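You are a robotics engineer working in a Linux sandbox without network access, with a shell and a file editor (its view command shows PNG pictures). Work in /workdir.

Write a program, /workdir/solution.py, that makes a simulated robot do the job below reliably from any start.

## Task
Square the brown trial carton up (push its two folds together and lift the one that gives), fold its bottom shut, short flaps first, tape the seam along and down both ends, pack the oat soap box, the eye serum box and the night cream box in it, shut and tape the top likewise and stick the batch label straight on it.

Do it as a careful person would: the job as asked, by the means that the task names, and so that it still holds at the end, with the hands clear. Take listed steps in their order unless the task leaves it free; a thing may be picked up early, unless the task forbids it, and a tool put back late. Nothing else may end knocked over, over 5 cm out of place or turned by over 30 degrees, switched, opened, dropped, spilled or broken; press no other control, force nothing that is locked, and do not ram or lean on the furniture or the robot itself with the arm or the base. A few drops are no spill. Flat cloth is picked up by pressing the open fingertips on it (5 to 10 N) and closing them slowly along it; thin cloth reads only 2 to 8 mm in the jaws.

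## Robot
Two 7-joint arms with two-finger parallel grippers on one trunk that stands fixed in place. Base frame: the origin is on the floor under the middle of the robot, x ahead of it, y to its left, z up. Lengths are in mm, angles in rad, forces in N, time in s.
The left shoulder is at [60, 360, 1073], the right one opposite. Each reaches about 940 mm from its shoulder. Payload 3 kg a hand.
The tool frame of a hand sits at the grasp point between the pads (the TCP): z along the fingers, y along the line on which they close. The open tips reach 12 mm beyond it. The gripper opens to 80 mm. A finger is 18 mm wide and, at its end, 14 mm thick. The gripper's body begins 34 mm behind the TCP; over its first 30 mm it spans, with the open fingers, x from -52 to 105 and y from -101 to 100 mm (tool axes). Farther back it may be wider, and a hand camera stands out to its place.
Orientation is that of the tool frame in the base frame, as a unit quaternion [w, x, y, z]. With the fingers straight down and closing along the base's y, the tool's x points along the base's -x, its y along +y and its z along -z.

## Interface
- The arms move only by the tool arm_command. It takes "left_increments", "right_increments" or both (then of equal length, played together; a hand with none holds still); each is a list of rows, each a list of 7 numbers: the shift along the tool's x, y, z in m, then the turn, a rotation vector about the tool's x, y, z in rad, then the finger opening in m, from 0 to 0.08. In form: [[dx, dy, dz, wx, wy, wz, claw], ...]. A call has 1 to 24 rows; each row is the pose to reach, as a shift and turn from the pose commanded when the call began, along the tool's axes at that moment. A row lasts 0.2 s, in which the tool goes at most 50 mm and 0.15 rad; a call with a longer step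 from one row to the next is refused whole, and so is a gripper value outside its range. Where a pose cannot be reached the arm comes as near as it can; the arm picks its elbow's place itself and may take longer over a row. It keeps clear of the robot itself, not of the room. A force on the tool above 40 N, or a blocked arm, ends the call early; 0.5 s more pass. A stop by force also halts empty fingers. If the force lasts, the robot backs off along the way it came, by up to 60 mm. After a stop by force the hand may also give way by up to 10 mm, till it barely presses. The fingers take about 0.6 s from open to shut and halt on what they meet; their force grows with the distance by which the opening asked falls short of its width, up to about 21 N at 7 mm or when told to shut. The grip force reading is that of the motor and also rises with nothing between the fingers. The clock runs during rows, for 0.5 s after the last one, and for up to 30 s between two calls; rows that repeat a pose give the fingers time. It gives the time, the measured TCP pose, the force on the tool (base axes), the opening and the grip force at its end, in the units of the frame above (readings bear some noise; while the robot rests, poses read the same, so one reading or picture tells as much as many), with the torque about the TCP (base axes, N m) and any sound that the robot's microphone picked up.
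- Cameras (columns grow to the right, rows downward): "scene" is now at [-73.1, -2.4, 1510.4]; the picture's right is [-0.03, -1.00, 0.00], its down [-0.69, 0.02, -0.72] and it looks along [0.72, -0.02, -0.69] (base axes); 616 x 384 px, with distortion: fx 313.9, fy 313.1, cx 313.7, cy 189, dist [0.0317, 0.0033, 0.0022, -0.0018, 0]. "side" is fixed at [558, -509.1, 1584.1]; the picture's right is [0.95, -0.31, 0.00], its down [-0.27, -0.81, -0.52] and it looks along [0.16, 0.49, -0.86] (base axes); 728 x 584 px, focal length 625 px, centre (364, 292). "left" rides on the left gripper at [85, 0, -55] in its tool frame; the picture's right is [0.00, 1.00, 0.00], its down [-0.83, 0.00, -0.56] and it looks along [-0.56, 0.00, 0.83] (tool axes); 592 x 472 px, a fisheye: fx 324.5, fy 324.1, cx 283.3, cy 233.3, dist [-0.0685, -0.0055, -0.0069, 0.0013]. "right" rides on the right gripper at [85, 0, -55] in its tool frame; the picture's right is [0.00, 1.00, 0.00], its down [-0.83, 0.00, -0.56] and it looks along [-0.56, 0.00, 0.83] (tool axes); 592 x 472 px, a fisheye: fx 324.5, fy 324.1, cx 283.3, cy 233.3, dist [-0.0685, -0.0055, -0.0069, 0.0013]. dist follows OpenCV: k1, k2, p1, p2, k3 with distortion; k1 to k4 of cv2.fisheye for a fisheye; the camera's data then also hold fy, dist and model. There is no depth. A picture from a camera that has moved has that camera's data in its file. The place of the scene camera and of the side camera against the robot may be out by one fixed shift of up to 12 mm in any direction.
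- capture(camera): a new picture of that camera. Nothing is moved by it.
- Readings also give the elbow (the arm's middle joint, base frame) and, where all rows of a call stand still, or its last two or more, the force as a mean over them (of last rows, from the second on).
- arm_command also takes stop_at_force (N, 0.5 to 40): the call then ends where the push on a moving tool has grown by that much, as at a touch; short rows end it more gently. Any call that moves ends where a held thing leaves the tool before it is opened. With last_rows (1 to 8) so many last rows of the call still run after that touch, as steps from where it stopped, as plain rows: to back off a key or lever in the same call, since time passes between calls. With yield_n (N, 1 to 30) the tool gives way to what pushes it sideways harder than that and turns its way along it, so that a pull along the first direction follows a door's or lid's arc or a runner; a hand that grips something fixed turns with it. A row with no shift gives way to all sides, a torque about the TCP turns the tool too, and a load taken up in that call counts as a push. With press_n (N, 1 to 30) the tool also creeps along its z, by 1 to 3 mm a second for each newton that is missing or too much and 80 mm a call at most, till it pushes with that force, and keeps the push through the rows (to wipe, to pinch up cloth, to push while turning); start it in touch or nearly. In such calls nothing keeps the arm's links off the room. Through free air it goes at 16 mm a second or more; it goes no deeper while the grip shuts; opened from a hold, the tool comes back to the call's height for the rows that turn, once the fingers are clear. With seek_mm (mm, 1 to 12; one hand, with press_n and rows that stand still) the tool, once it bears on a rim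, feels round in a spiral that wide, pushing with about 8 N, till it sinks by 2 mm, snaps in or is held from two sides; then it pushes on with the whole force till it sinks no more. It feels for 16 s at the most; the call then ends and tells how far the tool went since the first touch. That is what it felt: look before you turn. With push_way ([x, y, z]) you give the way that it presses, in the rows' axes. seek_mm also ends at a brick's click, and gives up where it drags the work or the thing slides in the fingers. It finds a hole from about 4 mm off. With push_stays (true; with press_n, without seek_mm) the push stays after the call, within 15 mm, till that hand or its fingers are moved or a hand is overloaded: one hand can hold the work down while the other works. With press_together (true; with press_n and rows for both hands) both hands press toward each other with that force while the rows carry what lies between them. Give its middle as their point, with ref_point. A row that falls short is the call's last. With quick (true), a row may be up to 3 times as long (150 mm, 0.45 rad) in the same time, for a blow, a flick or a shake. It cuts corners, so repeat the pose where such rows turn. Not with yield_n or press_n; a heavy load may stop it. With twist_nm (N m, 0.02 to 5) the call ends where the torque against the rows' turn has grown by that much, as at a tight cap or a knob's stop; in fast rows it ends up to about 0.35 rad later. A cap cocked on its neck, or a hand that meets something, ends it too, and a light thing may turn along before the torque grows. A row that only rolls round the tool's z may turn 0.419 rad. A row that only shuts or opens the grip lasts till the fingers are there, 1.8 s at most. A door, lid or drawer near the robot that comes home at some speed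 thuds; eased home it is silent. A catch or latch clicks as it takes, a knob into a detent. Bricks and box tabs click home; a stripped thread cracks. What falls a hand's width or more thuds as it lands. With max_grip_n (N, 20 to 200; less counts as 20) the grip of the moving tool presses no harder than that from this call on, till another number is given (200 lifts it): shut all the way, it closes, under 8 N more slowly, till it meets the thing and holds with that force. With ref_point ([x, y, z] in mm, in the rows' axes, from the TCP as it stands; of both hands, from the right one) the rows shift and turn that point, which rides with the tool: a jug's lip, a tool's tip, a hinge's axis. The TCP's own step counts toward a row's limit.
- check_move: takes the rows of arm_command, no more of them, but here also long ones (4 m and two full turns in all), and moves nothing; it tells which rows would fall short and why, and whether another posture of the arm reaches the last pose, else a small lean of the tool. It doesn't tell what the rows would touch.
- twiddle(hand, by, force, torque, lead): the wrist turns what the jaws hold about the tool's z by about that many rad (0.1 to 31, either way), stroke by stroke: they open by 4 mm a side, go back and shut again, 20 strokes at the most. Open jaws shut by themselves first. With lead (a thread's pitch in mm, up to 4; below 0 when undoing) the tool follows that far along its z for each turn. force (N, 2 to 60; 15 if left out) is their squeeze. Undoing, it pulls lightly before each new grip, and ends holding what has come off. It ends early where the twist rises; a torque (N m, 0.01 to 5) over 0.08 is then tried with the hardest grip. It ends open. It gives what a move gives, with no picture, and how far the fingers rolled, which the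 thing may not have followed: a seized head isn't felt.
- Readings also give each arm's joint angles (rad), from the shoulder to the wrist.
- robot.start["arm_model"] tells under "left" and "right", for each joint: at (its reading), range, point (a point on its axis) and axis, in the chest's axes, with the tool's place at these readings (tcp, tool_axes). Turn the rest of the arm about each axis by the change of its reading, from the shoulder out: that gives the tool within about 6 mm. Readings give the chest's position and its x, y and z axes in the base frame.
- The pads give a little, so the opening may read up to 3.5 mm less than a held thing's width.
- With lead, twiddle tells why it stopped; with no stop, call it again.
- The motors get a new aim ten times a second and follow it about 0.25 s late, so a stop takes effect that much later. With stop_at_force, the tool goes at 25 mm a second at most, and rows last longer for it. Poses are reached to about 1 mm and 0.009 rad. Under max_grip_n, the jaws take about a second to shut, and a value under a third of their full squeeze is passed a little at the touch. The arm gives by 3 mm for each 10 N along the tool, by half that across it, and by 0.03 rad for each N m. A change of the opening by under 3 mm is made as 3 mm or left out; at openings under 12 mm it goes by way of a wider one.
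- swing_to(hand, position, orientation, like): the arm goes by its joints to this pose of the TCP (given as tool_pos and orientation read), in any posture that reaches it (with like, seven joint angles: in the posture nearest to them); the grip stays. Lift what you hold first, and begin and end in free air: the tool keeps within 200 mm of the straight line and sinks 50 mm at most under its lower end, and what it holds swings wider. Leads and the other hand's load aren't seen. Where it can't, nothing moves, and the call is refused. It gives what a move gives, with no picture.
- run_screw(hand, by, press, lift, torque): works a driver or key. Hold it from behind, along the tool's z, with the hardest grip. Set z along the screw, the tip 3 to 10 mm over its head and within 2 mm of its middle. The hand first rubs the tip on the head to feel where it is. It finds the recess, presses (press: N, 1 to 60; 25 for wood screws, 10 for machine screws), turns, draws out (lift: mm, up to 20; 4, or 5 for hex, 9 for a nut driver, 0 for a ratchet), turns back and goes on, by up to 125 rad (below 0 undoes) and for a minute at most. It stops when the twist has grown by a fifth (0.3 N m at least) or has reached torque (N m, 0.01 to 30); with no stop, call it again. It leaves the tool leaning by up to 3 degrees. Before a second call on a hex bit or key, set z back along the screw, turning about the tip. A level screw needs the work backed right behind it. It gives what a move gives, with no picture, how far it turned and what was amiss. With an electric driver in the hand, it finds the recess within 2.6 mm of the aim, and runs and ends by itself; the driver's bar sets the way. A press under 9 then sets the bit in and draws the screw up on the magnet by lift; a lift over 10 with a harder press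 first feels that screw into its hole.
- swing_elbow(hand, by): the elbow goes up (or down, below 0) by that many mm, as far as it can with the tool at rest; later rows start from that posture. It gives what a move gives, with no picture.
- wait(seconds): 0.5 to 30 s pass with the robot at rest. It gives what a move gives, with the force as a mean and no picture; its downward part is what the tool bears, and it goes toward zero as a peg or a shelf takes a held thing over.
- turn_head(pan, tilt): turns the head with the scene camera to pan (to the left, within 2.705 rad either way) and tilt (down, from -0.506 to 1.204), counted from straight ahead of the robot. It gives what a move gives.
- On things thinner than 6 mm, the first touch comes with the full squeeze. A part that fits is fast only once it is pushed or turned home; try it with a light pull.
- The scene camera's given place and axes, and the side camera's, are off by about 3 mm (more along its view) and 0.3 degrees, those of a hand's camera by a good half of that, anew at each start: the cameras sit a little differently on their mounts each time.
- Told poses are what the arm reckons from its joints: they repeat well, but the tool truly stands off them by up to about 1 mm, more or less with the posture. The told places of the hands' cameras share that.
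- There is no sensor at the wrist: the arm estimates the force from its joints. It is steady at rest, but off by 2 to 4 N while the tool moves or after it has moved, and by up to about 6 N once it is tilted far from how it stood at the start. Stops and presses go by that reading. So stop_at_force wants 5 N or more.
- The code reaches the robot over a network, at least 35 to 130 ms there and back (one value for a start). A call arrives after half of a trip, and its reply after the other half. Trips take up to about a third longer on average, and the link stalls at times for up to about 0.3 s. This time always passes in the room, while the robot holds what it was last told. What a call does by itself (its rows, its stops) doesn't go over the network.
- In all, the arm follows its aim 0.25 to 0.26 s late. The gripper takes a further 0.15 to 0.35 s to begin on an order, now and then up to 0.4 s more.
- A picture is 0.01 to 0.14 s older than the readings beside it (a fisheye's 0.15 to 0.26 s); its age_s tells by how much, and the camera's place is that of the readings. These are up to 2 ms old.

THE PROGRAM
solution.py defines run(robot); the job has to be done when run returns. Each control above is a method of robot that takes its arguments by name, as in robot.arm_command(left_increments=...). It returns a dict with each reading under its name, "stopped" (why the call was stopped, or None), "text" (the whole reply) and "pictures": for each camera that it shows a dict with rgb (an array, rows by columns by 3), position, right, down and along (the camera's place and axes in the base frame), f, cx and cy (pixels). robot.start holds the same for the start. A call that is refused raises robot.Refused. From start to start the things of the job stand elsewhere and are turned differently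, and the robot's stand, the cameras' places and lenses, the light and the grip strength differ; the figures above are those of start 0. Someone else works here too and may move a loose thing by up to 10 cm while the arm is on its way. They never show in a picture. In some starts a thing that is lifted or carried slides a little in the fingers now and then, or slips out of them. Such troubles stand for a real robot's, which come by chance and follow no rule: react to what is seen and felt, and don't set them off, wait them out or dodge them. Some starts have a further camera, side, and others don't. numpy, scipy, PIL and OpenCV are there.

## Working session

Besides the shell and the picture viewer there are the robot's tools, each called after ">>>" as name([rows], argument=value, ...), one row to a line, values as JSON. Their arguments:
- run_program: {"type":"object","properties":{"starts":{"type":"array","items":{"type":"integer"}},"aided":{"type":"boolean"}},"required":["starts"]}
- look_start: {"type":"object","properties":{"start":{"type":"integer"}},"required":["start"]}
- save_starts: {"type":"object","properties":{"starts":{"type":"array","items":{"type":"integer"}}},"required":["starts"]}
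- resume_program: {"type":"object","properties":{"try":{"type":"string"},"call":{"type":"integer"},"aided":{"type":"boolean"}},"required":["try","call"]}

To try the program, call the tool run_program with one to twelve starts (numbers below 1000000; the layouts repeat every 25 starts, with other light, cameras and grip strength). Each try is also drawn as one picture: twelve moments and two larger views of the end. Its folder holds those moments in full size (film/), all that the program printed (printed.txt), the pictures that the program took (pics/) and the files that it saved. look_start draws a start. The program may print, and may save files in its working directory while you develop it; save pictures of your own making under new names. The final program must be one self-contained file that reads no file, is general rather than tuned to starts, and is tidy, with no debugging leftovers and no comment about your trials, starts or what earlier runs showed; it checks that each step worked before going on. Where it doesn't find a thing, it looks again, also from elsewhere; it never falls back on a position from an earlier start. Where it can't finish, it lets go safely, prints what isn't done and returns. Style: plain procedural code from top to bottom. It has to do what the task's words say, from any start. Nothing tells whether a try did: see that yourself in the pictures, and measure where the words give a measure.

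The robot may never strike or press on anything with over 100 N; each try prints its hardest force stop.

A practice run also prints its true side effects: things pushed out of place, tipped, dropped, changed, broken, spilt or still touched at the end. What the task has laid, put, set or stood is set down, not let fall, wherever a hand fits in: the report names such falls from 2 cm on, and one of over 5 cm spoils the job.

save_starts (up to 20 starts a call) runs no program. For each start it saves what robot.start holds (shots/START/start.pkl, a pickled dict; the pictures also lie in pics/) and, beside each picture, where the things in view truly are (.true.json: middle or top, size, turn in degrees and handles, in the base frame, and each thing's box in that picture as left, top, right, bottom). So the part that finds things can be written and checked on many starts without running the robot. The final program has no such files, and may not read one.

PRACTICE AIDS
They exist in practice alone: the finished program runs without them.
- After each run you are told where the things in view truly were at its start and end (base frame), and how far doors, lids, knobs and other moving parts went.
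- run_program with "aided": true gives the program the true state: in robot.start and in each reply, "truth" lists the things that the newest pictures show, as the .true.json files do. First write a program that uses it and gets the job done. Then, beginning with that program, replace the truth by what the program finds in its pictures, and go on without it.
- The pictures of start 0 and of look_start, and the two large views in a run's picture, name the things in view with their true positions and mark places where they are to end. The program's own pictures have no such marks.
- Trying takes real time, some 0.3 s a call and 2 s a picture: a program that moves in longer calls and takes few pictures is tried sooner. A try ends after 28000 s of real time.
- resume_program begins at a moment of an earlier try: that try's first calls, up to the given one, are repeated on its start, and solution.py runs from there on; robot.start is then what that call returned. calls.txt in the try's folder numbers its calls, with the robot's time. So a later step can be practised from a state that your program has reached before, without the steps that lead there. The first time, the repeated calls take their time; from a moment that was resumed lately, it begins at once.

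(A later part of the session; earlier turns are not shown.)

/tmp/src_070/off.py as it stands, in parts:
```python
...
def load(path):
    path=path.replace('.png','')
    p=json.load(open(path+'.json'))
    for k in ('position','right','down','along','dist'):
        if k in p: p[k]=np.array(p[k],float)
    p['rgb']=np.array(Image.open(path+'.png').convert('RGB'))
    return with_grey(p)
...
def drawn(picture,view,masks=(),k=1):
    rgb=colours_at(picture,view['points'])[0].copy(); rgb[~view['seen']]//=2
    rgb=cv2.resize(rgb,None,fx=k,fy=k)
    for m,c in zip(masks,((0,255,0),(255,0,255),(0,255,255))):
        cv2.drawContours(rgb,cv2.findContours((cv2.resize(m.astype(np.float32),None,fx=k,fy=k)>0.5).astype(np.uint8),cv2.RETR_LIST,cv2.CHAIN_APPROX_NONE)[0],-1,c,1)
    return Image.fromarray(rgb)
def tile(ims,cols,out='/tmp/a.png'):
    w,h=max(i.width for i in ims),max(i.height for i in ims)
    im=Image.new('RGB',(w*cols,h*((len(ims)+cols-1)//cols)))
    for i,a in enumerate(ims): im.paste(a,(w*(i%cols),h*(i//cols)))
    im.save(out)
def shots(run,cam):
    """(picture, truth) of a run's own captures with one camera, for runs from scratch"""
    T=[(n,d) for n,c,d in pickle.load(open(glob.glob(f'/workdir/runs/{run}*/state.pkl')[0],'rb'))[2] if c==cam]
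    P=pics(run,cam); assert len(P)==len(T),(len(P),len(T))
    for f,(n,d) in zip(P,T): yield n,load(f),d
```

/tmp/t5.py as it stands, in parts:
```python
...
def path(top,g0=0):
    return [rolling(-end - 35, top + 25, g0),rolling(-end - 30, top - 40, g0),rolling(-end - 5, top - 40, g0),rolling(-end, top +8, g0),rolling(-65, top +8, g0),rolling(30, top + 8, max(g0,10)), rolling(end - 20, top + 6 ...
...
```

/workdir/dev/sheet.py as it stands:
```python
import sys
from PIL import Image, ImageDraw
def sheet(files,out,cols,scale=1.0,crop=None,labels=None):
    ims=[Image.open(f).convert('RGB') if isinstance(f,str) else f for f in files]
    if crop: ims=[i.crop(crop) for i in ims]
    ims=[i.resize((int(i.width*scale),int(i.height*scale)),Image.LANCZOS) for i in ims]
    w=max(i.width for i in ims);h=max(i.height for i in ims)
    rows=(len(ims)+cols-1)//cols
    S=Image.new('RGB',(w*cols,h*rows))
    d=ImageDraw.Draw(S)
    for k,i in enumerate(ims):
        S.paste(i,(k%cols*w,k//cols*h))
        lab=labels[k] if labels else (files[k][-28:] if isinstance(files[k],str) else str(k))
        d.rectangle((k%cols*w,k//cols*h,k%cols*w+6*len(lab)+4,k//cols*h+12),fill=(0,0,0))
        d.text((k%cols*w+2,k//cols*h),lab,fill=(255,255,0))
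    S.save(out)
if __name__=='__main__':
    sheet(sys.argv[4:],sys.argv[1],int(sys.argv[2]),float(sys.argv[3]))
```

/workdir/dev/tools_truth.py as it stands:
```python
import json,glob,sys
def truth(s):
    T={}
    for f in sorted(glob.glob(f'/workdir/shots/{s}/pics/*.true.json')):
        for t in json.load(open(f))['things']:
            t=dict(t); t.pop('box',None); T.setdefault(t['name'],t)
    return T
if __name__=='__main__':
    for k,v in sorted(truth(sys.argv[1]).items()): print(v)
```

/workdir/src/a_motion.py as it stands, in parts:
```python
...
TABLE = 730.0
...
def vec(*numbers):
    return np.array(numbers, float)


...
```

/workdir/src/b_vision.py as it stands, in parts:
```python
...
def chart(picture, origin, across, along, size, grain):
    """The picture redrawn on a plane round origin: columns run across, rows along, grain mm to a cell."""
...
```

View /workdir/runs/089_start210/film.png

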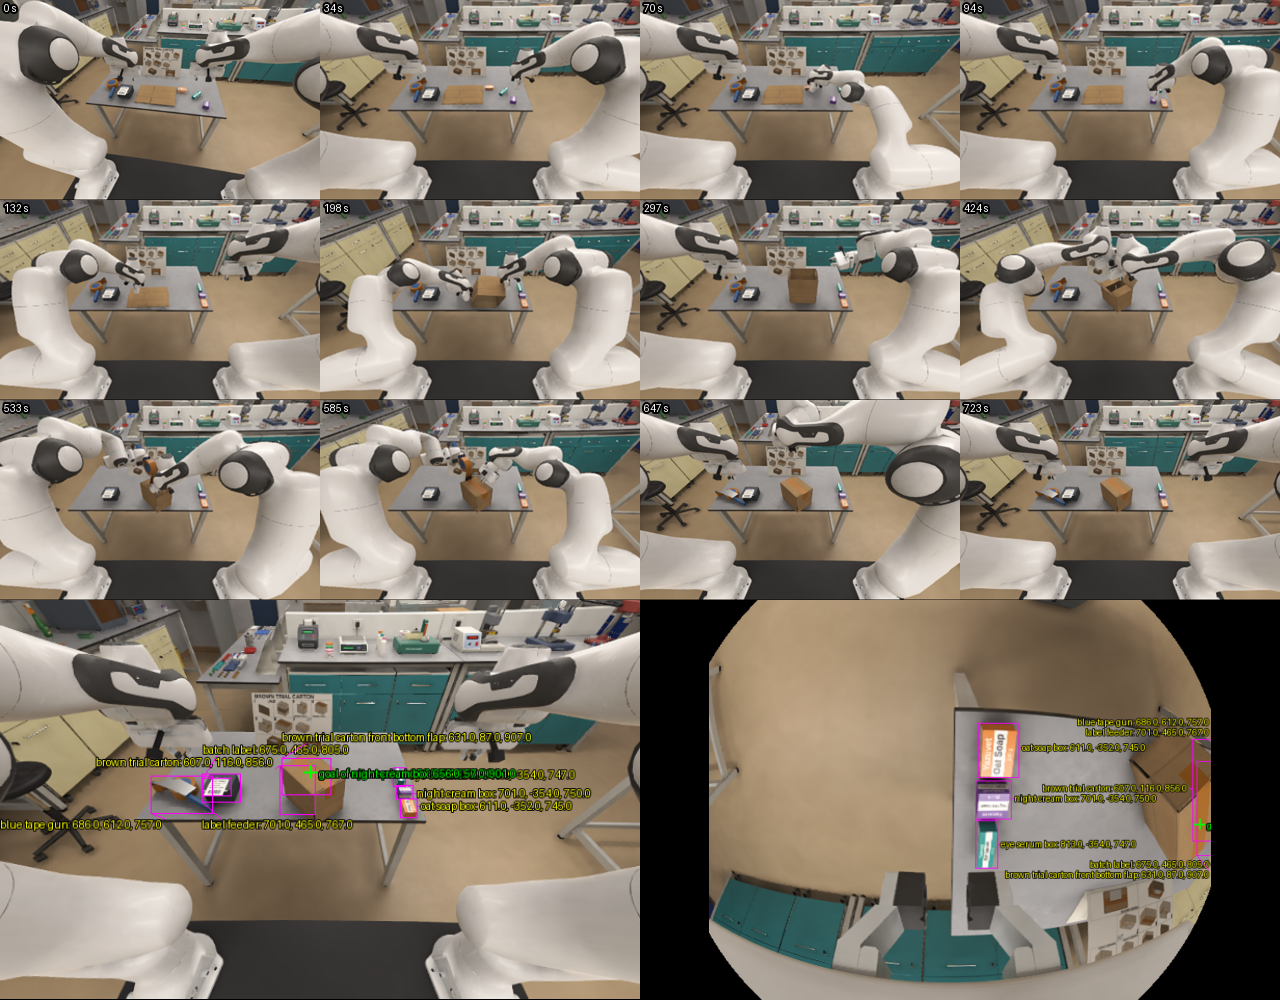

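```bash
cd /workdir/src && cat > /tmp/v.py <<'EOF'
import sys; sys.path.insert(0,'/workdir/src')
from off import *
ims=[]
for run in ('089_start210','089_start216'):
    L=[(n,p,d) for n,p,d in shots(run,'left') if 'blue tape gun' in d]
    print([(n,d['blue tape gun']['centre']) for n,p,d in L])
    print(L[-1][2]['blue tape gun'], L[1][2]['blue tape gun'])
    for n,p,d in (L[1],L[-4],L[-3]):
        c=d['blue tape gun']['centre']
        v=chart(p,vec(c[0],c[1],TABLE+30),-Y,-X,(190,190),0.9)
        ims.append(drawn(p,v))
tile(ims,3)
EOF
python3 /tmp/v.py
```

```text
[(206, [764.0, 619.0, 759.0]), (212, [764.0, 619.0, 759.0]), (221, [763.0, 670.0, 759.0]), (288, [686.0, 612.0, 757.0]), (291, [686.0, 612.0, 757.0]), (297, [686.0, 612.0, 757.0]), (300, [686.0, 612.0, 757.0]), (303, [686.0, 612.0, 757.0]), (306, [686.0, 612.0, 757.0]), (321, [686.0, 612.0, 757.0]), (324, [686.0, 612.0, 757.0]), (330, [686.0, 612.0, 757.0]), (333, [686.0, 612.0, 757.0]), (336, [686.0, 612.0, 757.0]), (339, [686.0, 612.0, 757.0])]
{'name': 'blue tape gun', 'centre': [686.0, 612.0, 757.0], 'size': [307.0, 125.0, 58.0], 'yaw': 60.0, 'tilt': 176, 'foot_top_z': [717.0, 798.0], 'handles': [[625.0, 539.0, 751.0]]} {'name': 'blue tape gun', 'centre': [764.0, 619.0, 759.0], 'size': [307.0, 125.0, 58.0], 'yaw': 10.0, 'tilt': 0, 'foot_top_z': [730.0, 788.0], 'handles': [[675.0, 586.0, 759.0]]}
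[(188, [764.0, 519.0, 759.0]), (194, [764.0, 519.0, 759.0]), (203, [763.0, 570.0, 759.0]), (274, [677.0, 516.0, 757.0]), (277, [674.0, 517.0, 757.0]), (283, [673.0, 517.0, 757.0]), (286, [671.0, 518.0, 757.0]), (289, [671.0, 517.0, 757.0]), (292, [669.0, 518.0, 757.0]), (307, [661.0, 519.0, 757.0]), (310, [659.0, 520.0, 757.0]), (316, [656.0, 521.0, 757.0]), (319, [656.0, 521.0, 757.0]), (322, [653.0, 522.0, 757.0]), (325, [654.0, 521.0, 757.0])]
{'name': 'blue tape gun', 'centre': [654.0, 521.0, 757.0], 'size': [307.0, 125.0, 58.0], 'yaw': 56.0, 'tilt': 176, 'foot_top_z': [718.0, 797.0], 'handles': [[587.0, 453.0, 751.0]]} {'name': 'blue tape gun', 'centre': [764.0, 519.0, 759.0], 'size': [307.0, 125.0, 58.0], 'yaw': 10.0, 'tilt': 0, 'foot_top_z': [730.0, 788.0], 'handles': [[675.0, 486.0, 759.0]]}
```

View /tmp/a.png

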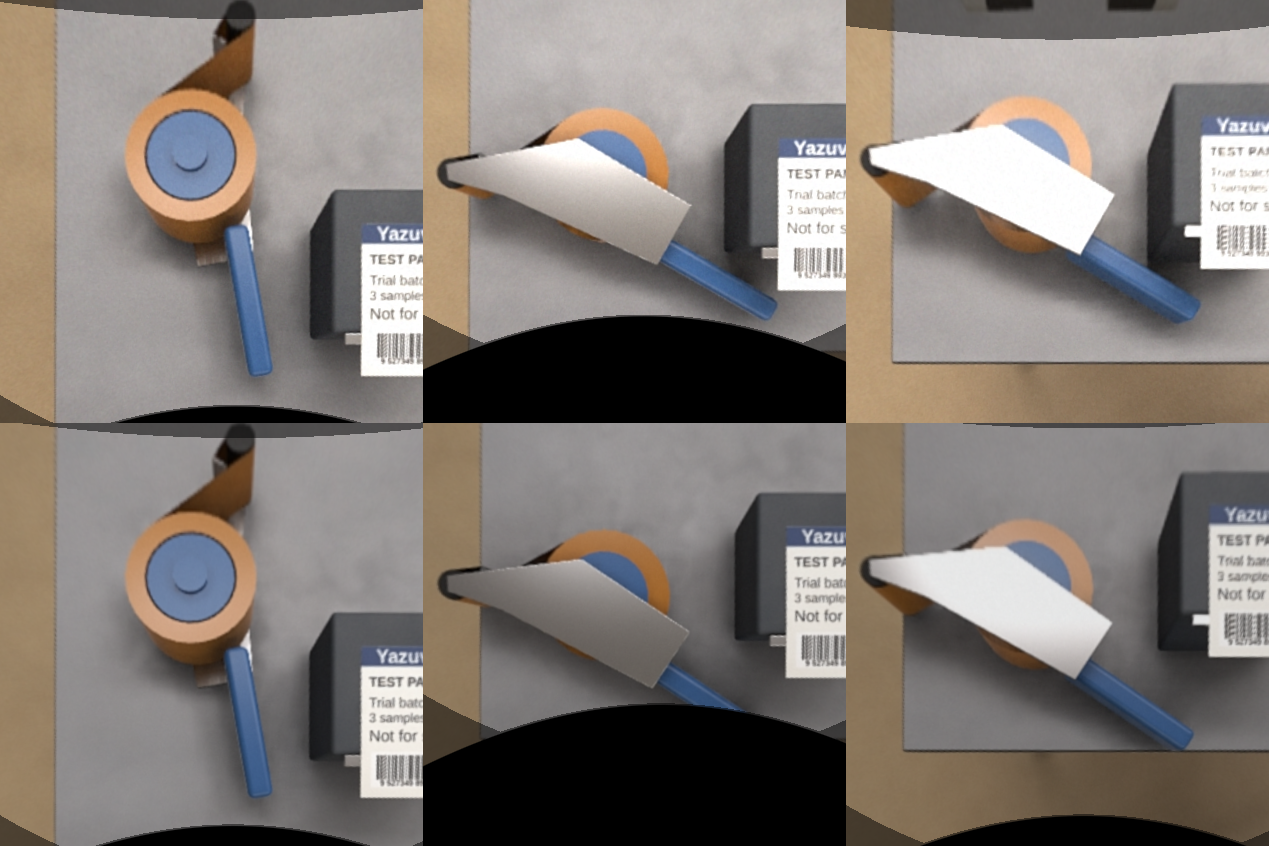

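```bash
cd /workdir/src && ./mk.py dev '
gun = S["gun"] = free_place(S["gun home"])
high = [drawn_in("left", (level(p, 1200), r)) for p, r in (S["aim"]["left"], gun_ready()[1])]
path = rows_for({"left": [*high, *gun_ready()[::-1], on_handle(gun, 900), on_handle(gun, TABLE + 100)]}, 30, 0.1)["left"]
print(len(path))
follow({"left": path[:24]})
for k in range(24, len(path), 2):
    why = attempt({"left": path[k:k+2]})
    show(str(k), "left"); print("   grip", S["last"]["left_gripper_force"], S["last"]["left_moment"]); gun_in_hand()
    if why: break
' 089_start210 'lay_gun_down#0'
```

```text
resume 089_start210 call 272
```

>>> resume_program(try="089_start210", call=272, aided=true)

```text
start 210: the program ran to its end; ended at 622 s after 25 calls; force stops 0; side effects: tc gun is still touched; picture: runs/090_start210/film.png
truly, at the start (base frame, mm): oat soap box middle [820.0, -60.0, 745.0], turned -92.0 degrees; brown trial carton inside top [690.0, 255.0, 808.0], turned -90.0 degrees; eye serum box middle [759.0, -195.0, 747.0], turned -42.0 degrees; night cream box middle [643.0, -265.0, 750.0], turned -14.0 degrees; batch label middle [675.0, 465.0, 805.0], turned -90.0 degrees; brown trial carton left bottom flap middle [650.0, 290.0, 738.0], turned to 0.0 degrees (shut 90.0, open 0.0); label feeder middle [701.0, 465.0, 767.0], turned -90.0 degrees; brown trial carton front bottom flap middle [646.0, 255.0, 732.0], turned to 0.0 degrees (shut 90.0, open 0.0); brown trial carton left wall middle [735.0, 290.0, 738.0], turned to 2.0 degrees (shut 90.0, open 0.0); brown trial carton left top flap middle [820.0, 290.0, 738.0], turned to 0.0 degrees (shut 90.0, open 0.0); brown trial carton back bottom flap middle [646.0, 105.0, 741.0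], turned to 0.0 degrees (shut 90.0, open 0.0); brown trial carton front top flap middle [824.0, 255.0, 732.0], turned to 0.0 degrees (shut 90.0, open 0.0); brown trial carton back wall middle [735.0, 105.0, 741.0], turned to 178.0 degrees (shut 90.0, open 0.0); brown trial carton right bottom flap middle [650.0, 70.0, 734.0], turned to -0.0 degrees (shut 90.0, open 0.0); blue tape gun middle [764.0, 619.0, 759.0], turned 10.0 degrees; brown trial carton right wall middle [735.0, 70.0, 734.0], turned to 2.0 degrees (shut 90.0, open 0.0)
truly, at the end (base frame, mm): brown trial carton middle [607.0, 116.0, 856.0], turned -140.0 degrees; oat soap box middle [611.0, -352.0, 745.0], turned -180.0 degrees; brown trial carton inside top [656.0, 57.0, 901.0], turned -140.0 degrees; eye serum box middle [813.0, -354.0, 747.0], turned -179.0 degrees; night cream box middle [701.0, -354.0, 750.0], turned -90.0 degrees; batch label middle [675.0, 465.0, 805.0], turned -90.0 degrees; brown trial carton back bottom flap middle [678.0, 25.0, 907.0], turned to 90.3 degrees (shut 90.0, open 0.0); blue tape gun middle [765.0, 670.0, 844.0], turned 10.0 degrees; brown trial carton back wall middle [703.0, -5.0, 856.0], turned to 91.4 degrees (shut 90.0, open 0.0); brown trial carton right bottom flap middle [599.0, 8.0, 903.0], turned to 90.1 degrees (shut 90.0, open 0.0); brown trial carton front bottom flap middle [632.0, 87.0, 907.0], turned to 90.2 degrees (shut 90.0, open 0.0); brown trial carton left bottom flap middle [711.0, 103.0, 903.0], turned to 90.1 degrees (shut 90.0, open 0.0); brown trial carton right wall middle [569.0, -16.0, 856.0], turned to 88.6 degrees (shut 90.0, open 0.0); brown trial carton left wall middle [741.0, 127.0, 856.0], turned to 88.6 degrees (shut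 90.0, open 0.0); label feeder middle [701.0, 465.0, 767.0], turned -90.0 degrees; brown trial carton back top flap middle [702.0, -4.0, 768.0], turned to 1.5 degrees (shut 90.0, open 0.0)
truly, parts that move: brown trial carton left bottom flap turns from 90 (shut) to 0 (open) degrees: 0 at the start, 0 to 151.6 on the way, 90.1 at the end; brown trial carton front bottom flap turns from 90 (shut) to 0 (open) degrees: 0 at the start, -75.5 to 90.3 on the way, 90.2 at the end; brown trial carton left wall turns from 90 (shut) to 0 (open) degrees: 2 at the start, 2 to 135 on the way, 88.6 at the end; brown trial carton left top flap turns from 90 (shut) to 0 (open) degrees: 0 at the start, 0 to 0 on the way, 0 at the end; brown trial carton back bottom flap turns from 90 (shut) to 0 (open) degrees: 0 at the start, -75.6 to 90.3 on the way, 90.3 at the end; brown trial carton front top flap turns from 90 (shut) to 0 (open) degrees: 0 at the start, -0.2 to 0.9 on the way, 0.7 at the end; brown trial carton back wall turns from 90 (shut) to 0 (open) degrees: 178 at the start, 45 to 178 on the way, 91.4 at the end; brown trial carton right bottom flap turns from 90 (shut) to 0 (open) degrees: -0 at the start, -0 to 152 on the way, 90.1 at the end
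        gun in hand [-52.2  17.7  -6. ] [array([ 39.3,   0.2, -21.1])] droop 9.6
END @297 t=621.7 real=28
```

```bash
cd /workdir && cat runs/090_start210/log.txt | cut -c1-150
```

```text
47
    [24] @274 l [ 690.7  407.6 1076.3] e[ 0.7 -0.2  0.2] F[-0.4  0.  -4.7] g22.0
   grip 39.6 [-0.38, 0.34, 0.11]
        gun in hand [-52.2  17.   -6.8] [array([ 40.2,  -0.2, -21.1])] droop 9.2
    [26] @276 l [ 690.6  418.4 1071.8] e[0.6 0.1 0.9] F[ 0.1  0.7 -4.9] g22.0
   grip 39.1 [-0.43, 0.39, 0.21]
        gun in hand [-52.4  17.7  -5.8] [array([ 39.5,  -0.2, -20.7])] droop 9.5
    [28] @278 l [ 690.7  428.  1065.2] e[ 0.7 -0.7 -0.5] F[ 1.2 -0.4 -4.7] g22.0
   grip 39.7 [-0.2, 0.44, 0.09]
        gun in hand [-51.9  17.4  -6.8] [array([ 39.6,  -0.1, -21.1])] droop 9.1
    [30] @280 l [ 690.6  438.9 1059.7] e[ 0.6 -0.2 -0.7] F[ 0.6  0.3 -4.1] g22.0
   grip 39.6 [-0.15, 0.38, 0.01]
        gun in hand [-51.9  17.7  -6.3] [array([ 40. ,   0. , -20.8])] droop 9.3
    [32] @282 l [ 690.3  448.8 1055.3] e[ 0.3 -0.8  0.1] F[ 0.5 -0.8 -4.5] g22.0
   grip 39.4 [-0.11, 0.34, -0.13]
        gun in hand [-52.8  17.2  -6.4] [array([ 39.8,   0.5, -21.3])] droop 9.5
    [34] @284 l [ 690.   459.3 1049.7] e[ 0.  -0.7 -0.3] F[-1.2 -0.7 -4.2] g22.0
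   grip 39.8 [-0.17, 0.09, 0.14]
        gun in hand [-53.   17.6  -6.2] [array([ 39.5,   0.7, -21.4])] droop 9.7
    [36] @286 l [ 697.2  505.6 1012.9] e[ 0.3 -0.4  0.4] F[-1.2 -1.6 -4.4] g22.0
   grip 39.7 [0.11, 0.23, 0.33]
        gun in hand [-52.9  17.5  -6.4] [array([ 40.2,  -0.5, -21.4])] droop 9.6
    [38] @288 l [704.4 551.8 974.3] e[ 0.7 -0.1 -0.7] F[-0.4 -0.7 -3.7] g22.0
   grip 40.3 [0.01, 0.37, 0.28]
        gun in hand [-52.   17.3  -6.3] [array([ 39.6,   0.5, -21.4])] droop 9.6
    [40] @290 l [711.  598.5 937.7] e[0.4 0.6 0.2] F[-1.2 -1.1 -4.6] g22.0
   grip 39.3 [0.04, 0.13, 0.09]
        gun in hand [-52.8  16.5  -7. ] [array([ 39.7,  -0. , -21.5])] droop 9.3
    [42] @292 l [718.3 643.9 900.8] e[0.8 0.  0.8] F[-0.1 -0.7 -4.6] g22.0
   grip 39.9 [0.0, 0.36, 0.01]
        gun in hand [-52.9  17.   -6.3] [array([ 39.6,  -0.2, -21.5])] droop 9.7
    [44] @294 l [717.7 643.5 853.4] e[ 0.2 -0.4  0.1] F[ 0.2  0.1 -3.9] g22.0
   grip 39.5 [-0.06, 0.29, 0.06]
        gun in hand [-52.5  17.5  -5.9] [array([ 40. ,   0.2, -20.9])] droop 9.6
    [46] @296 l [718.1 643.4 831.2] e[ 0.6 -0.5  1.2] F[-0.9 -0.3 -3.4] g22.0
   grip 39.7 [-0.13, 0.15, 0.15]
        gun in hand [-52.2  17.7  -6. ] [array([ 39.3,   0.2, -21.1])] droop 9.6
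END @297 t=621.7 real=28
```

```bash
cd /workdir/runs && sed -n '1,22p' 089_start104/log.txt | cut -c1-150; echo ...; for s in 105 203; do sed -n '/STEP 16/,/TROUBLE/p' 089_start$s/log.txt | grep -v "^    T " | cut -c1-170; done; awk '$1>=619 && $1<=627' 089_start105/joints.txt | cut -c1-100; awk '$1>=675 && $1<=683' 089_start203/joints.txt | cut -c1-100;  awk '$1>=599 && $1<=607' 089_start0/joints.txt | cut -c1-100
```

```text
STEP 0 find the table @0 t=0
   table 553.0 -365.0
STEP 1 set the boxes aside @5 t=7
    box oat soap box None true ([752.0, -198.0, 745.0], 66.0, 0)
    box oat soap box None true ([752.0, -198.0, 745.0], 66.0, 0)
    box oat soap box (array([ 754.1, -196.6]), 66, 52.0) true ([752.0, -198.0, 745.0], 66.0, 0)
    box eye serum box (array([803.3, -38. ]), 96, 34.0) true ([802.0, -38.0, 747.0], 96.0, 0)
    box night cream box (array([674.4, -23.5]), 63, 52.0) true ([671.0, -24.0, 750.0], 63.0, 0)
> take_box @23 t=30
    box oat soap box (array([ 753.1, -196.6]), 66, 52.0) true ([752.0, -198.0, 745.0], 66.0, 0)
    grip 35.1
    park oat soap box [ 753.1 -196.6  751. ] lean [  0.   0. -57.] -> [ 618. -303.  730.]
    box oat soap box (array([ 615.7, -302.4]), 5, 52.0) true ([616.0, -303.0, 745.0], 6.0, 0)
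> take_box @36 t=53
    box eye serum box (array([803.3, -35.1]), 96, 34.0) true ([802.0, -38.0, 747.0], 96.0, 0)
    box eye serum box (array([843.8,  41.6]), 96, 34.0) true ([841.0, 35.0, 747.0], 95.0, 0)
> take_box @46 t=69
    box night cream box (array([672.3, -22.1]), 63, 52.0) true ([671.0, -24.0, 750.0], 63.0, 0)
    grip 23.2
    park night cream box [672.3 -22.1 761. ] lean [  0.   0. -57.] -> [ 708. -303.  730.]
    box night cream box (array([ 706.8, -302.3]), 95, 52.0) true ([706.0, -302.0, 750.0], 5.0, 0)
> take_box @59 t=92
...
STEP 16 lay the label on @611 t=1427
    white [667.3 306.4  -4.4] 0.96 ([678.0, 305.0, 805.0], -94.0, 0)
    white [672.4 305.5  -4.4] 0.96 ([678.0, 305.0, 805.0], -94.0, 0)
   !! 625 stopped in row 1 (left hand): the force on the tool passed its limit at 46 N (the readings are from after the stop); the commanded pose is now the mea
    TROUBLE lay_label a move was stopped (stopped in row 1 (left hand): the force on the tool passed its limit at 46 N (the readings are from after the stop); the command
STEP 16 lay the label on @667 t=1572
    white [719.1 349.    2.7] 0.96 ([725.0, 349.0, 805.0], -87.0, 0)
    white [719.5 348.2   2.7] 0.97 ([725.0, 349.0, 805.0], -87.0, 0)
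   !! 681 stopped in row 1 (left hand): the force on the tool passed its limit at 45 N (the readings are from after the stop); the commanded pose is now the mea
    TROUBLE lay_label a move was stopped (stopped in row 1 (left hand): the force on the tool passed its limit at 45 N (the readings are from after the stop); the command
619 arm_command [ 544.2  398.8 1072.3] [-34 -15  28 134   9  54 -56] [  72  321 1397] | [ 645.3  -21
620 arm_command [ 520.1  430.1 1080.2] [-43 -17  32 133  10  62 -16] [  71  310 1396] | [ 645.1  -21
621 swing_to [ 520.1  430.3 1080. ] [ -9 -14   1 133   0  61  -9] [  61  359 1400] | [ 645.1  -21.9 
622 arm_command [586.8 312.1 865. ] [  4  16  -6 140 127  43 -48] [ 224  355 1356] | [ 644.8  -21.9 
623 arm_command [601.5 310.6 815.2] [  4  25  -6 135 131  47 -52] [ 268  353 1325] | [ 644.9  -22.  
624 arm_command [626.8 308.9 805.8] [  4  29  -5 130 130  46 -51] [ 284  351 1310] | [ 645.   -21.9 
625 arm_command [630.7 309.3 824.3] [  4  27  -6 131 130  45 -51] [ 275  351 1319] | [ 645.  -22. 12
626 arm_command [630.6 309.5 823.2] [  5  27  -6 131 129  45 -50] [ 275  351 1319] | [ 645.1  -21.9 
627 arm_command [ 614.7  322.5 1008.6] [  5  -1  -5 139 108  33 -24] [ 135  361 1391] | [ 645.3  -21
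675 arm_command [ 556.7  410.2 1072.6] [-42 -13  34 132  10  54 -58] [  86  321 1396] | [ 645.8    0
676 arm_command [ 520.3  429.9 1079.9] [-49 -18  38 133  12  62 -19] [  73  298 1393] | [ 645.7    0
677 swing_to [ 520.4  430.  1080. ] [ -9 -14   1 133   0  61  -9] [  61  359 1400] | [ 645.8    0.2 
678 arm_command [633.8 344.8 864.3] [  0  20  -3 132 131  39 -47] [ 247  365 1341] | [ 646.     0.2 
679 arm_command [648.3 344.7 814.4] [  0  29  -3 127 133  42 -51] [ 286  365 1309] | [ 645.6    0.2 
680 arm_command [673.7 346.1 805.9] [  0  33  -3 122 132  41 -49] [ 301  364 1293] | [ 645.6    0.3 
681 arm_command [676.6 346.7 824.7] [  0  31  -3 123 132  41 -49] [ 292  365 1303] | [ 645.6    0.3 
682 arm_command [676.4 346.8 823.6] [  0  31  -3 123 132  41 -48] [ 293  365 1302] | [ 645.7    0.3 
683 arm_command [ 658.3  357.8 1009.3] [  0   5  -2 131 112  30 -24] [ 169  363 1381] | [ 645.8    0
599 arm_command [ 544.2  401.3 1072.7] [-34 -15  28 134   9  54 -57] [  73  322 1397] | [ 645.5  -40
600 arm_command [ 519.7  430.5 1080.3] [-43 -17  32 133  10  62 -17] [  71  310 1396] | [ 645.4  -40
601 swing_to [ 520.   429.8 1079.8] [ -9 -14   1 133   0  61  -9] [  61  359 1400] | [ 645.4  -40.2 
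602 arm_command [582.9 314.  865.4] [  6  15  -6 142 134  42 -51] [ 219  352 1358] | [ 645.   -40.3 
603 arm_command [597.1 314.7 814.7] [  6  24  -7 137 137  46 -54] [ 265  349 1327] | [ 645.3  -40.2 
604 arm_command [622.2 314.2 806. ] [  6  28  -6 132 136  45 -53] [ 281  347 1313] | [ 645.4  -40.2 
605 arm_command [623.1 314.4 821.5] [  6  26  -7 133 136  45 -53] [ 272  348 1321] | [ 645.1  -40.3 
606 arm_command [606.1 314.5 883.5] [  6  14  -6 138 131  39 -47] [ 218  351 1359] | [ 645.3  -40.2 
607 arm_command [606.5 314.7 955.3] [  7   4  -5 139 123  32 -37] [ 165  355 1382] | [ 645.5  -40.1 
```

```bash
cd /workdir/runs && awk '$1>=452 && $1<=459' 089_start208/joints.txt | cut -c1-200; sed -n '/STEP 13/,/TROUBLE/p' 089_start208/log.txt | cut -c1-160; echo; sed -n '/STEP 6/,/TROUBLE/p' 089_start203/log.txt | tail -14 | cut -c1-140
```

```text
453 arm_command [ 519.9  429.9 1080. ] [ -9 -14   1 133   0  61  -9] [  61  359 1400] | [ 592.3   57.3 1218.6] [  41   11    1   87  -15   66 -134] [ 167 -266 1367]
454 wait [ 519.9  429.9 1080. ] [ -9 -14   1 133   0  61  -9] [  61  359 1400] | [ 592.3   57.3 1218.6] [  41   11    1   87  -15   66 -134] [ 167 -266 1367]
456 arm_command [ 520.   430.  1079.9] [ -9 -14   1 133   0  61  -9] [  61  359 1400] | [ 532.9 -343.2 1105.2] [ 19 -17 -16 132  -6  61 -25] [  52 -387 1398]
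457 arm_command [ 520.1  429.9 1080. ] [ -9 -14   1 133   0  61  -9] [  62  359 1400] | [ 520.1 -430.2 1080.4] [ 11 -15 -19 133  -5  61  -5] [  57 -388 1398]
458 arm_command [ 520.1  430.  1079.9] [ -9 -14   1 133   0  61  -9] [  62  359 1400] | [ 520.1 -429.9 1080.4] [ 11 -15 -19 133  -5  61  -5] [  57 -388 1398]
459 arm_command [ 519.6  430.2 1149.6] [ -9 -17   0 125   0  72  -9] [  47  357 1399] | [ 520.2 -429.9 1080.4] [ 11 -15 -19 133  -5  61  -5] [  57 -388 1398]
STEP 13 fold the top shut @452 t=1086
    fit [651.7  57.1  39.7] 0.973
    fit [669.5  62.8 102.3] 0.616
    T  @455 bt=-41 bw=90 ft=-40 lt=0 rt=0 rw=90 | C [702.0, -3.0, 782.0] y-141 t90 | inside [654.0, 57.0, 738.0] y-141 tNone
    TROUBLE fold_flaps it found no way there; nothing moved 457

    roller @248 [122.7  -1.  903.2] e [ 4.4  1.1 -1.7] F [ 7.4 -3. ] M 0.89 T 0.67 g22.1 R [ 0.3 17.5] rrrrrrrrrrr
    roller @249 [117.8  -2.  909.6] e [ 3.6  0.8 -0.6] F [ 7.3 -2.1] M 0.81 T 0.52 g22.3 R [-0.1 17.8] rrrrrrrrrrr
    roller @250 [111.4  -2.3 916.4] e [1.2 1.2 0.8] F [ 5.7 -1.6] M 0.57 T 0.10 g22.3 R [-0.3 18.3] rrrrrrrrrrrr
    roller @251 [106.5  -2.9 922. ] e [0.  1.2 0.7] F [ 2.6 -3. ] M 0.46 T -0.08 g22.3 R [-0.  18.1] rrrrrrrrrrrr
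    roller @252 [ 99.6  -5.6 906.4] e [-6.9 -1.5 15.2] F [3.8 8.5] M -1.46 T -1.88 g23.1 R [ 0.9 17.1] rrrrrrrrrrrr
    roller @253 [ 94.9  -6.4 901.4] e [-7.7 -1.6 14.7] F [3.2 8.1] M -1.30 T -1.81 g24.0 R [ 0.5 17.5] r
    roller @254 [ 91.9  -7.6 900.2] e [-9.1 -2.5 15.6] F [4.7 9. ] M -1.50 T -2.12 g24.1 R [ 1.2 16.7] r
    roller @255 [ 90.3  -7.5 897.3] e [-9.5 -2.2 15. ] F [ 4.6 10.4] M -1.52 T -2.06 g24.8 R [ 0.7 17.2] r
    roller @256 [ 89.   -8.7 894.6] e [-9.6 -3.2 14.7] F [ 5.2 11.8] M -1.61 T -1.99 g25.5 R [ 1.2 17. ] rr
    roller @257 [ 87.2  -8.5 892.7] e [-10.5  -2.9  15.2] F [ 4.9 12.8] M -1.64 T -2.17 g26.2 R [ 1.4 16.9] rr
    roller @258 [ 84.9  -9.4 890.9] e [-12.1  -3.5  15.9] F [ 4.7 15.7] M -1.76 T -2.22 g26.9 R [ 0.1 17.3] rrr
    roller @259 [ 82.8  -9.  889.3] e [-13.6  -3.1  16.8] F [ 5.6 17.6] M -2.11 T -2.49 g27.5 R [-0.1 17.1] rrr
    roller @260 [145.8   0.3 966.8] e [-0.6  0.3 -0.1] F [ 2.5 -5.6] M 0.34 T -0.03 g21.9 R [ 0.1 16.3] rrrr
    TROUBLE tape_shut the tape was not cut 260
```

```bash
cd /workdir/src && grep -h "\[shut\]" ../runs/08[39]*/log.txt | cut -c1-100; python3 - <<'EOF'
import pickle
T=pickle.load(open('/workdir/runs/089_start203/state.pkl','rb'))[2]
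for n,c,d in T:
    if 215<n<280 and 'C' in d: print(n,c,d['C']['centre'],d['C']['yaw'])
EOF
sed -n '/> tape_seam/,/TROUBLE/p' ../runs/089_start203/log.txt | head -14 | cut -c1-120
```

```text
    [shut] @595 l [625.8 316.3 823.2] e[ 2.1 -0.5  7.2] F[ 3.1  3.3 13.8] g0.4
    [shut] @697 l [658.8 338.8 823.9] e[-0.4 -0.4  7.9] F[-6.4 -3.  18.7] g1.0
    [shut] @600 l [700.7 493.4 822.8] e[2.  0.6 6.8] F[-0.7  1.2 11.1] g0.5
    [shut] @599 l [710.6 461.6 823.7] e[ 2.5 -0.3  7.7] F[-2.4 -1.8 16. ] g0.4
    [shut] @594 l [710.9 340.  824.9] e[2.7 0.  8.9] F[-1.6 -3.3 18.5] g0.7
    [shut] @652 l [662.7 313.2 825. ] e[ 2.4 -0.7  9. ] F[-2.3  0.5 16.4] g0.9
    [shut] @605 l [626.2 318.2 823.5] e[2.2 0.3 7.5] F[ 1.2  0.3 13.5] g0.6
    [shut] @605 l [623.1 314.4 821.5] e[ 0.6 -0.   5.5] F[ 1.1  2.7 13. ] g2.7
    [shut] @612 l [599.7 442.1 822.3] e[1.5 0.1 6.3] F[-0.1 -0.8  9.7] g2.3
    [shut] @647 l [629.7 312.5 823.8] e[ 2.4 -0.1  7.8] F[ 0.6 -0.4 13. ] g0.4
    [shut] @703 l [677.2 346.4 823.7] e[ 3.3 -0.1  7.7] F[ 2.4  1.5 15.6] g0.3
    [shut] @587 l [661.6 459.  825. ] e[2.2 0.1 9. ] F[-0.8  0.2 19.6] g0.4
    [shut] @609 l [625.2 367.4 825.1] e[ 2.2 -0.1  9.1] F[ 2.7 -0.5 13.6] g0.3
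    [shut] @608 l [667.4 320.5 825.5] e[1.5 0.2 9.5] F[-3.2 -1.9 17.7] g0.7
    [shut] @590 l [626.  519.2 824.2] e[1.5 0.2 8.2] F[-2.3 -2.8 16.8] g0.4
    [shut] @591 l [627.3 315.  823.3] e[ 2.7 -0.2  7.3] F[ 4.6  0.5 17.1] g0.6
217 right [649.0, 117.0, 856.0] -141.0
222 scene [650.0, 117.0, 856.0] -141.0
234 scene [650.0, 117.0, 856.0] -141.0
277 right [636.0, 113.0, 856.0] -137.0
> tape_seam @235 t=524
    [side] @237 r [738.4   4.9 923.4] e[ 1.3 -0.3 10.5] F[ 0.2 -0.9 17. ] g0.0
    roller @238 [-142.2    0.5  955.9] e [-0.3  0.5  0.2] F [ 2.  -3.5] M 0.10 T 0.06 g22.1 R [ 1.2 17. ] 
    roller @239 [-138.2    0.4  862. ] e [0.1 0.4 0.2] F [ 2.4 -2.8] M 0.35 T 0.05 g22.1 R [ 1.1 17.5] 
    roller @240 [-125.6    0.5  861.2] e [-5.   0.5 -0. ] F [-0.7 -3.1] M -0.21 T -0.54 g21.9 R [ 1.7 16.9] 
    roller @241 [-123.3   -0.5  861.4] e [-9.5 -0.5  0.5] F [-2.1 -3. ] M -0.85 T -1.20 g22.1 R [ 1.1 17.2] r
    roller @242 [-123.2   -0.5  901.6] e [-9.4 -0.5 -0.3] F [-2.4 -5.4] M -0.71 T -1.05 g22.1 R [ 1.2 17.4] rrr
    roller @243 [-109.3    0.1  924.2] e [ 0.5  0.1 -0.2] F [ 1.5 -3.1] M 0.30 T 0.12 g21.9 R [ 0.5 18. ] rrr
    roller @244 [ -8.1   0.1 919.8] e [-5.2  0.1  6.4] F [0.4 5.1] M -0.72 T -1.02 g21.9 R [ 1.3 17.5] rrrrrrr
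    roller @245 [ 97.4   0.3 918.4] e [-6.8  0.3  7.9] F [1.6 7.6] M -0.82 T -1.12 g21.9 R [ 1.5 17.2] rrrrrrrrrr
    roller @246 [146.3  -0.6 894.7] e [ 0.1 -0.1  0.1] F [ 2.4 -3.6] M 0.38 T 0.05 g21.9 R [ 0.3 17.2] rrrrrrrrrr
    roller @247 [126.9  -0.3 898.7] e [ 4.3  1.  -1. ] F [ 7.1 -3.3] M 1.06 T 0.65 g21.9 R [ 0.5 17.9] rrrrrrrrrrr
    roller @248 [122.7  -1.  903.2] e [ 4.4  1.1 -1.7] F [ 7.4 -3. ] M 0.89 T 0.67 g22.1 R [ 0.3 17.5] rrrrrrrrrrr
    roller @249 [117.8  -2.  909.6] e [ 3.6  0.8 -0.6] F [ 7.3 -2.1] M 0.81 T 0.52 g22.3 R [-0.1 17.8] rrrrrrrrrrr
```

```bash
cd /workdir/runs && python3 - <<'EOF'
import re,glob
for f in sorted(glob.glob('089*/log.txt')):
    L=open(f).read().split('\n'); out=[]
    seam=False; rec=None
    for l in L:
        if '> tape_seam' in l: seam=True; rec=None
        if '> tack_flaps' in l: seam=False
        m=re.search(r'roller @(\d+) \[\s*(\S+)\s+(\S+)\s+(\S+?)\s*\].* M (\S+) T (\S+) g(\S+) R \[.*\] (\w*)',l)
        if m and seam:
            x,z,M,T,g=float(m[2]),float(m[4]),float(m[5]),float(m[6]),float(m[7])
            if rec is None and x>140: rec=[]; idle=M; z0=z
            elif rec is not None:
                if x>140 and z>z0+40: print(f[4:13],' '.join(rec)); seam=False
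                else: rec.append(f"{z-z0:.0f}:{T:.2f}/{M-idle:.1f}/{g:.1f}")
EOF
```

```text
start0/lo 3:0.37/0.3/23.0 8:0.52/0.3/23.6 13:0.46/0.4/24.3 18:0.40/0.6/25.1 24:0.47/0.7/25.8 28:0.54/0.6/26.6 35:0.44/0.5/27.6 40:0.57/0.7/28.3 11:0.60/0.7/28.3 6:0.28/0.5/28.3
start0/lo 3:0.41/0.4/23.2 8:0.38/0.5/23.9 13:0.42/0.4/24.7 19:0.43/0.4/25.5 24:0.62/0.5/26.2 30:0.60/0.5/27.2 35:0.68/0.6/27.7 41:0.74/0.8/28.7 12:0.74/0.7/28.7 5:0.48/0.6/28.9
start101/ 4:0.43/0.4/24.1 9:0.44/0.5/24.8 14:0.51/0.5/25.4 19:0.49/0.6/26.1 24:0.69/0.7/27.1 29:0.88/0.8/27.7 -1:0.83/0.6/27.7 -4:0.46/0.5/27.7
start101/ 5:0.50/0.4/23.4 10:0.38/0.4/24.1 14:0.53/0.4/24.8 19:0.54/0.5/25.4 24:0.59/0.6/26.4 30:0.58/0.6/27.4 36:0.66/0.8/28.1 7:0.54/0.8/28.1 1:0.35/0.5/28.1
start105/ 2:0.90/0.8/22.5 6:1.00/0.9/23.1 -22:0.87/0.7/23.1 -25:0.77/0.7/23.1
start105/ 2:1.06/0.8/22.4 -27:0.99/0.6/22.4 -28:0.79/0.5/22.5 -28:0.70/0.6/22.4
start203/ 4:0.65/0.7/21.9 8:0.67/0.5/22.1 15:0.52/0.4/22.3 22:0.10/0.2/22.3 27:-0.08/0.1/22.3 12:-1.88/-1.8/23.1 7:-1.81/-1.7/24.0 6:-2.12/-1.9/24.1 3:-2.06/-1.9/24.8 -0:-1.99/-2.0/25.5 -2:-2.17/-2.0/26.2 -4:-2.22/-2.1/26.9 -5:-2.49/-2.5/27.5
start203/ 4:0.60/0.6/21.9 7:1.02/0.9/22.3 -22:0.77/0.7/22.3 -23:0.81/0.8/22.3 -25:0.79/0.8/22.3
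start203/ 3:0.84/0.8/21.9 -27:0.80/0.6/21.9 -28:0.72/0.7/22.1 -28:0.79/0.7/22.1
start207/ 1:1.04/0.8/22.5 -29:1.05/0.7/22.5 -30:0.84/0.7/22.5
start207/ 1:1.05/0.9/22.3 -28:1.00/0.9/22.3 -29:0.75/0.8/22.3 -30:0.89/0.8/22.3
start208/ 3:0.97/1.1/22.4 -27:0.92/0.8/22.4 -28:0.80/0.8/22.4 -28:0.87/0.8/22.4
start208/ 0:1.20/0.8/22.4 -28:0.99/0.7/22.4 -30:0.78/0.6/22.4 -30:0.98/0.6/22.4
start209/ 1:0.95/0.9/22.0 -28:1.01/0.7/22.2 -30:0.87/0.8/22.2 -30:0.91/0.9/22.0
start209/ 2:1.05/0.9/22.0 -28:0.97/0.8/22.0 -28:0.81/0.9/22.2 -29:0.86/0.7/22.0
start210/ 3:0.83/0.7/22.0 7:0.89/0.9/22.4 -23:0.82/0.8/22.4 -24:0.69/0.9/22.4 -26:0.90/1.1/22.4
start211/ 1:0.92/0.8/22.0 -29:0.81/0.7/22.0 -30:0.77/0.7/22.0 -30:0.73/0.7/22.0
start211/ 2:0.90/0.9/22.0 -27:0.83/0.8/22.0 -29:0.78/0.7/22.0 -29:0.74/0.9/22.0
start215/ 3:0.67/0.5/22.4 9:0.54/0.6/22.8 13:0.76/0.6/23.4 18:0.81/0.7/24.0 24:0.75/0.7/24.6 29:0.88/0.8/25.2 0:0.76/0.6/25.2 -5:0.66/0.7/25.2 -7:0.79/0.6/25.2
start215/ 4:0.51/0.5/22.4 8:0.76/0.7/22.8 14:0.82/0.6/23.6 19:0.81/0.7/24.0 24:0.96/0.8/24.6 -6:0.83/0.6/24.6 -10:0.78/0.7/24.8 -12:0.74/0.5/24.8
start216/ 4:0.73/0.5/22.1 8:0.77/0.6/22.7 13:0.88/0.7/23.2 17:0.91/0.6/23.8 23:0.83/0.7/24.4 29:1.00/0.8/25.2 -1:0.92/0.6/25.2 -5:0.77/0.6/25.2 -8:0.84/0.5/25.2
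```

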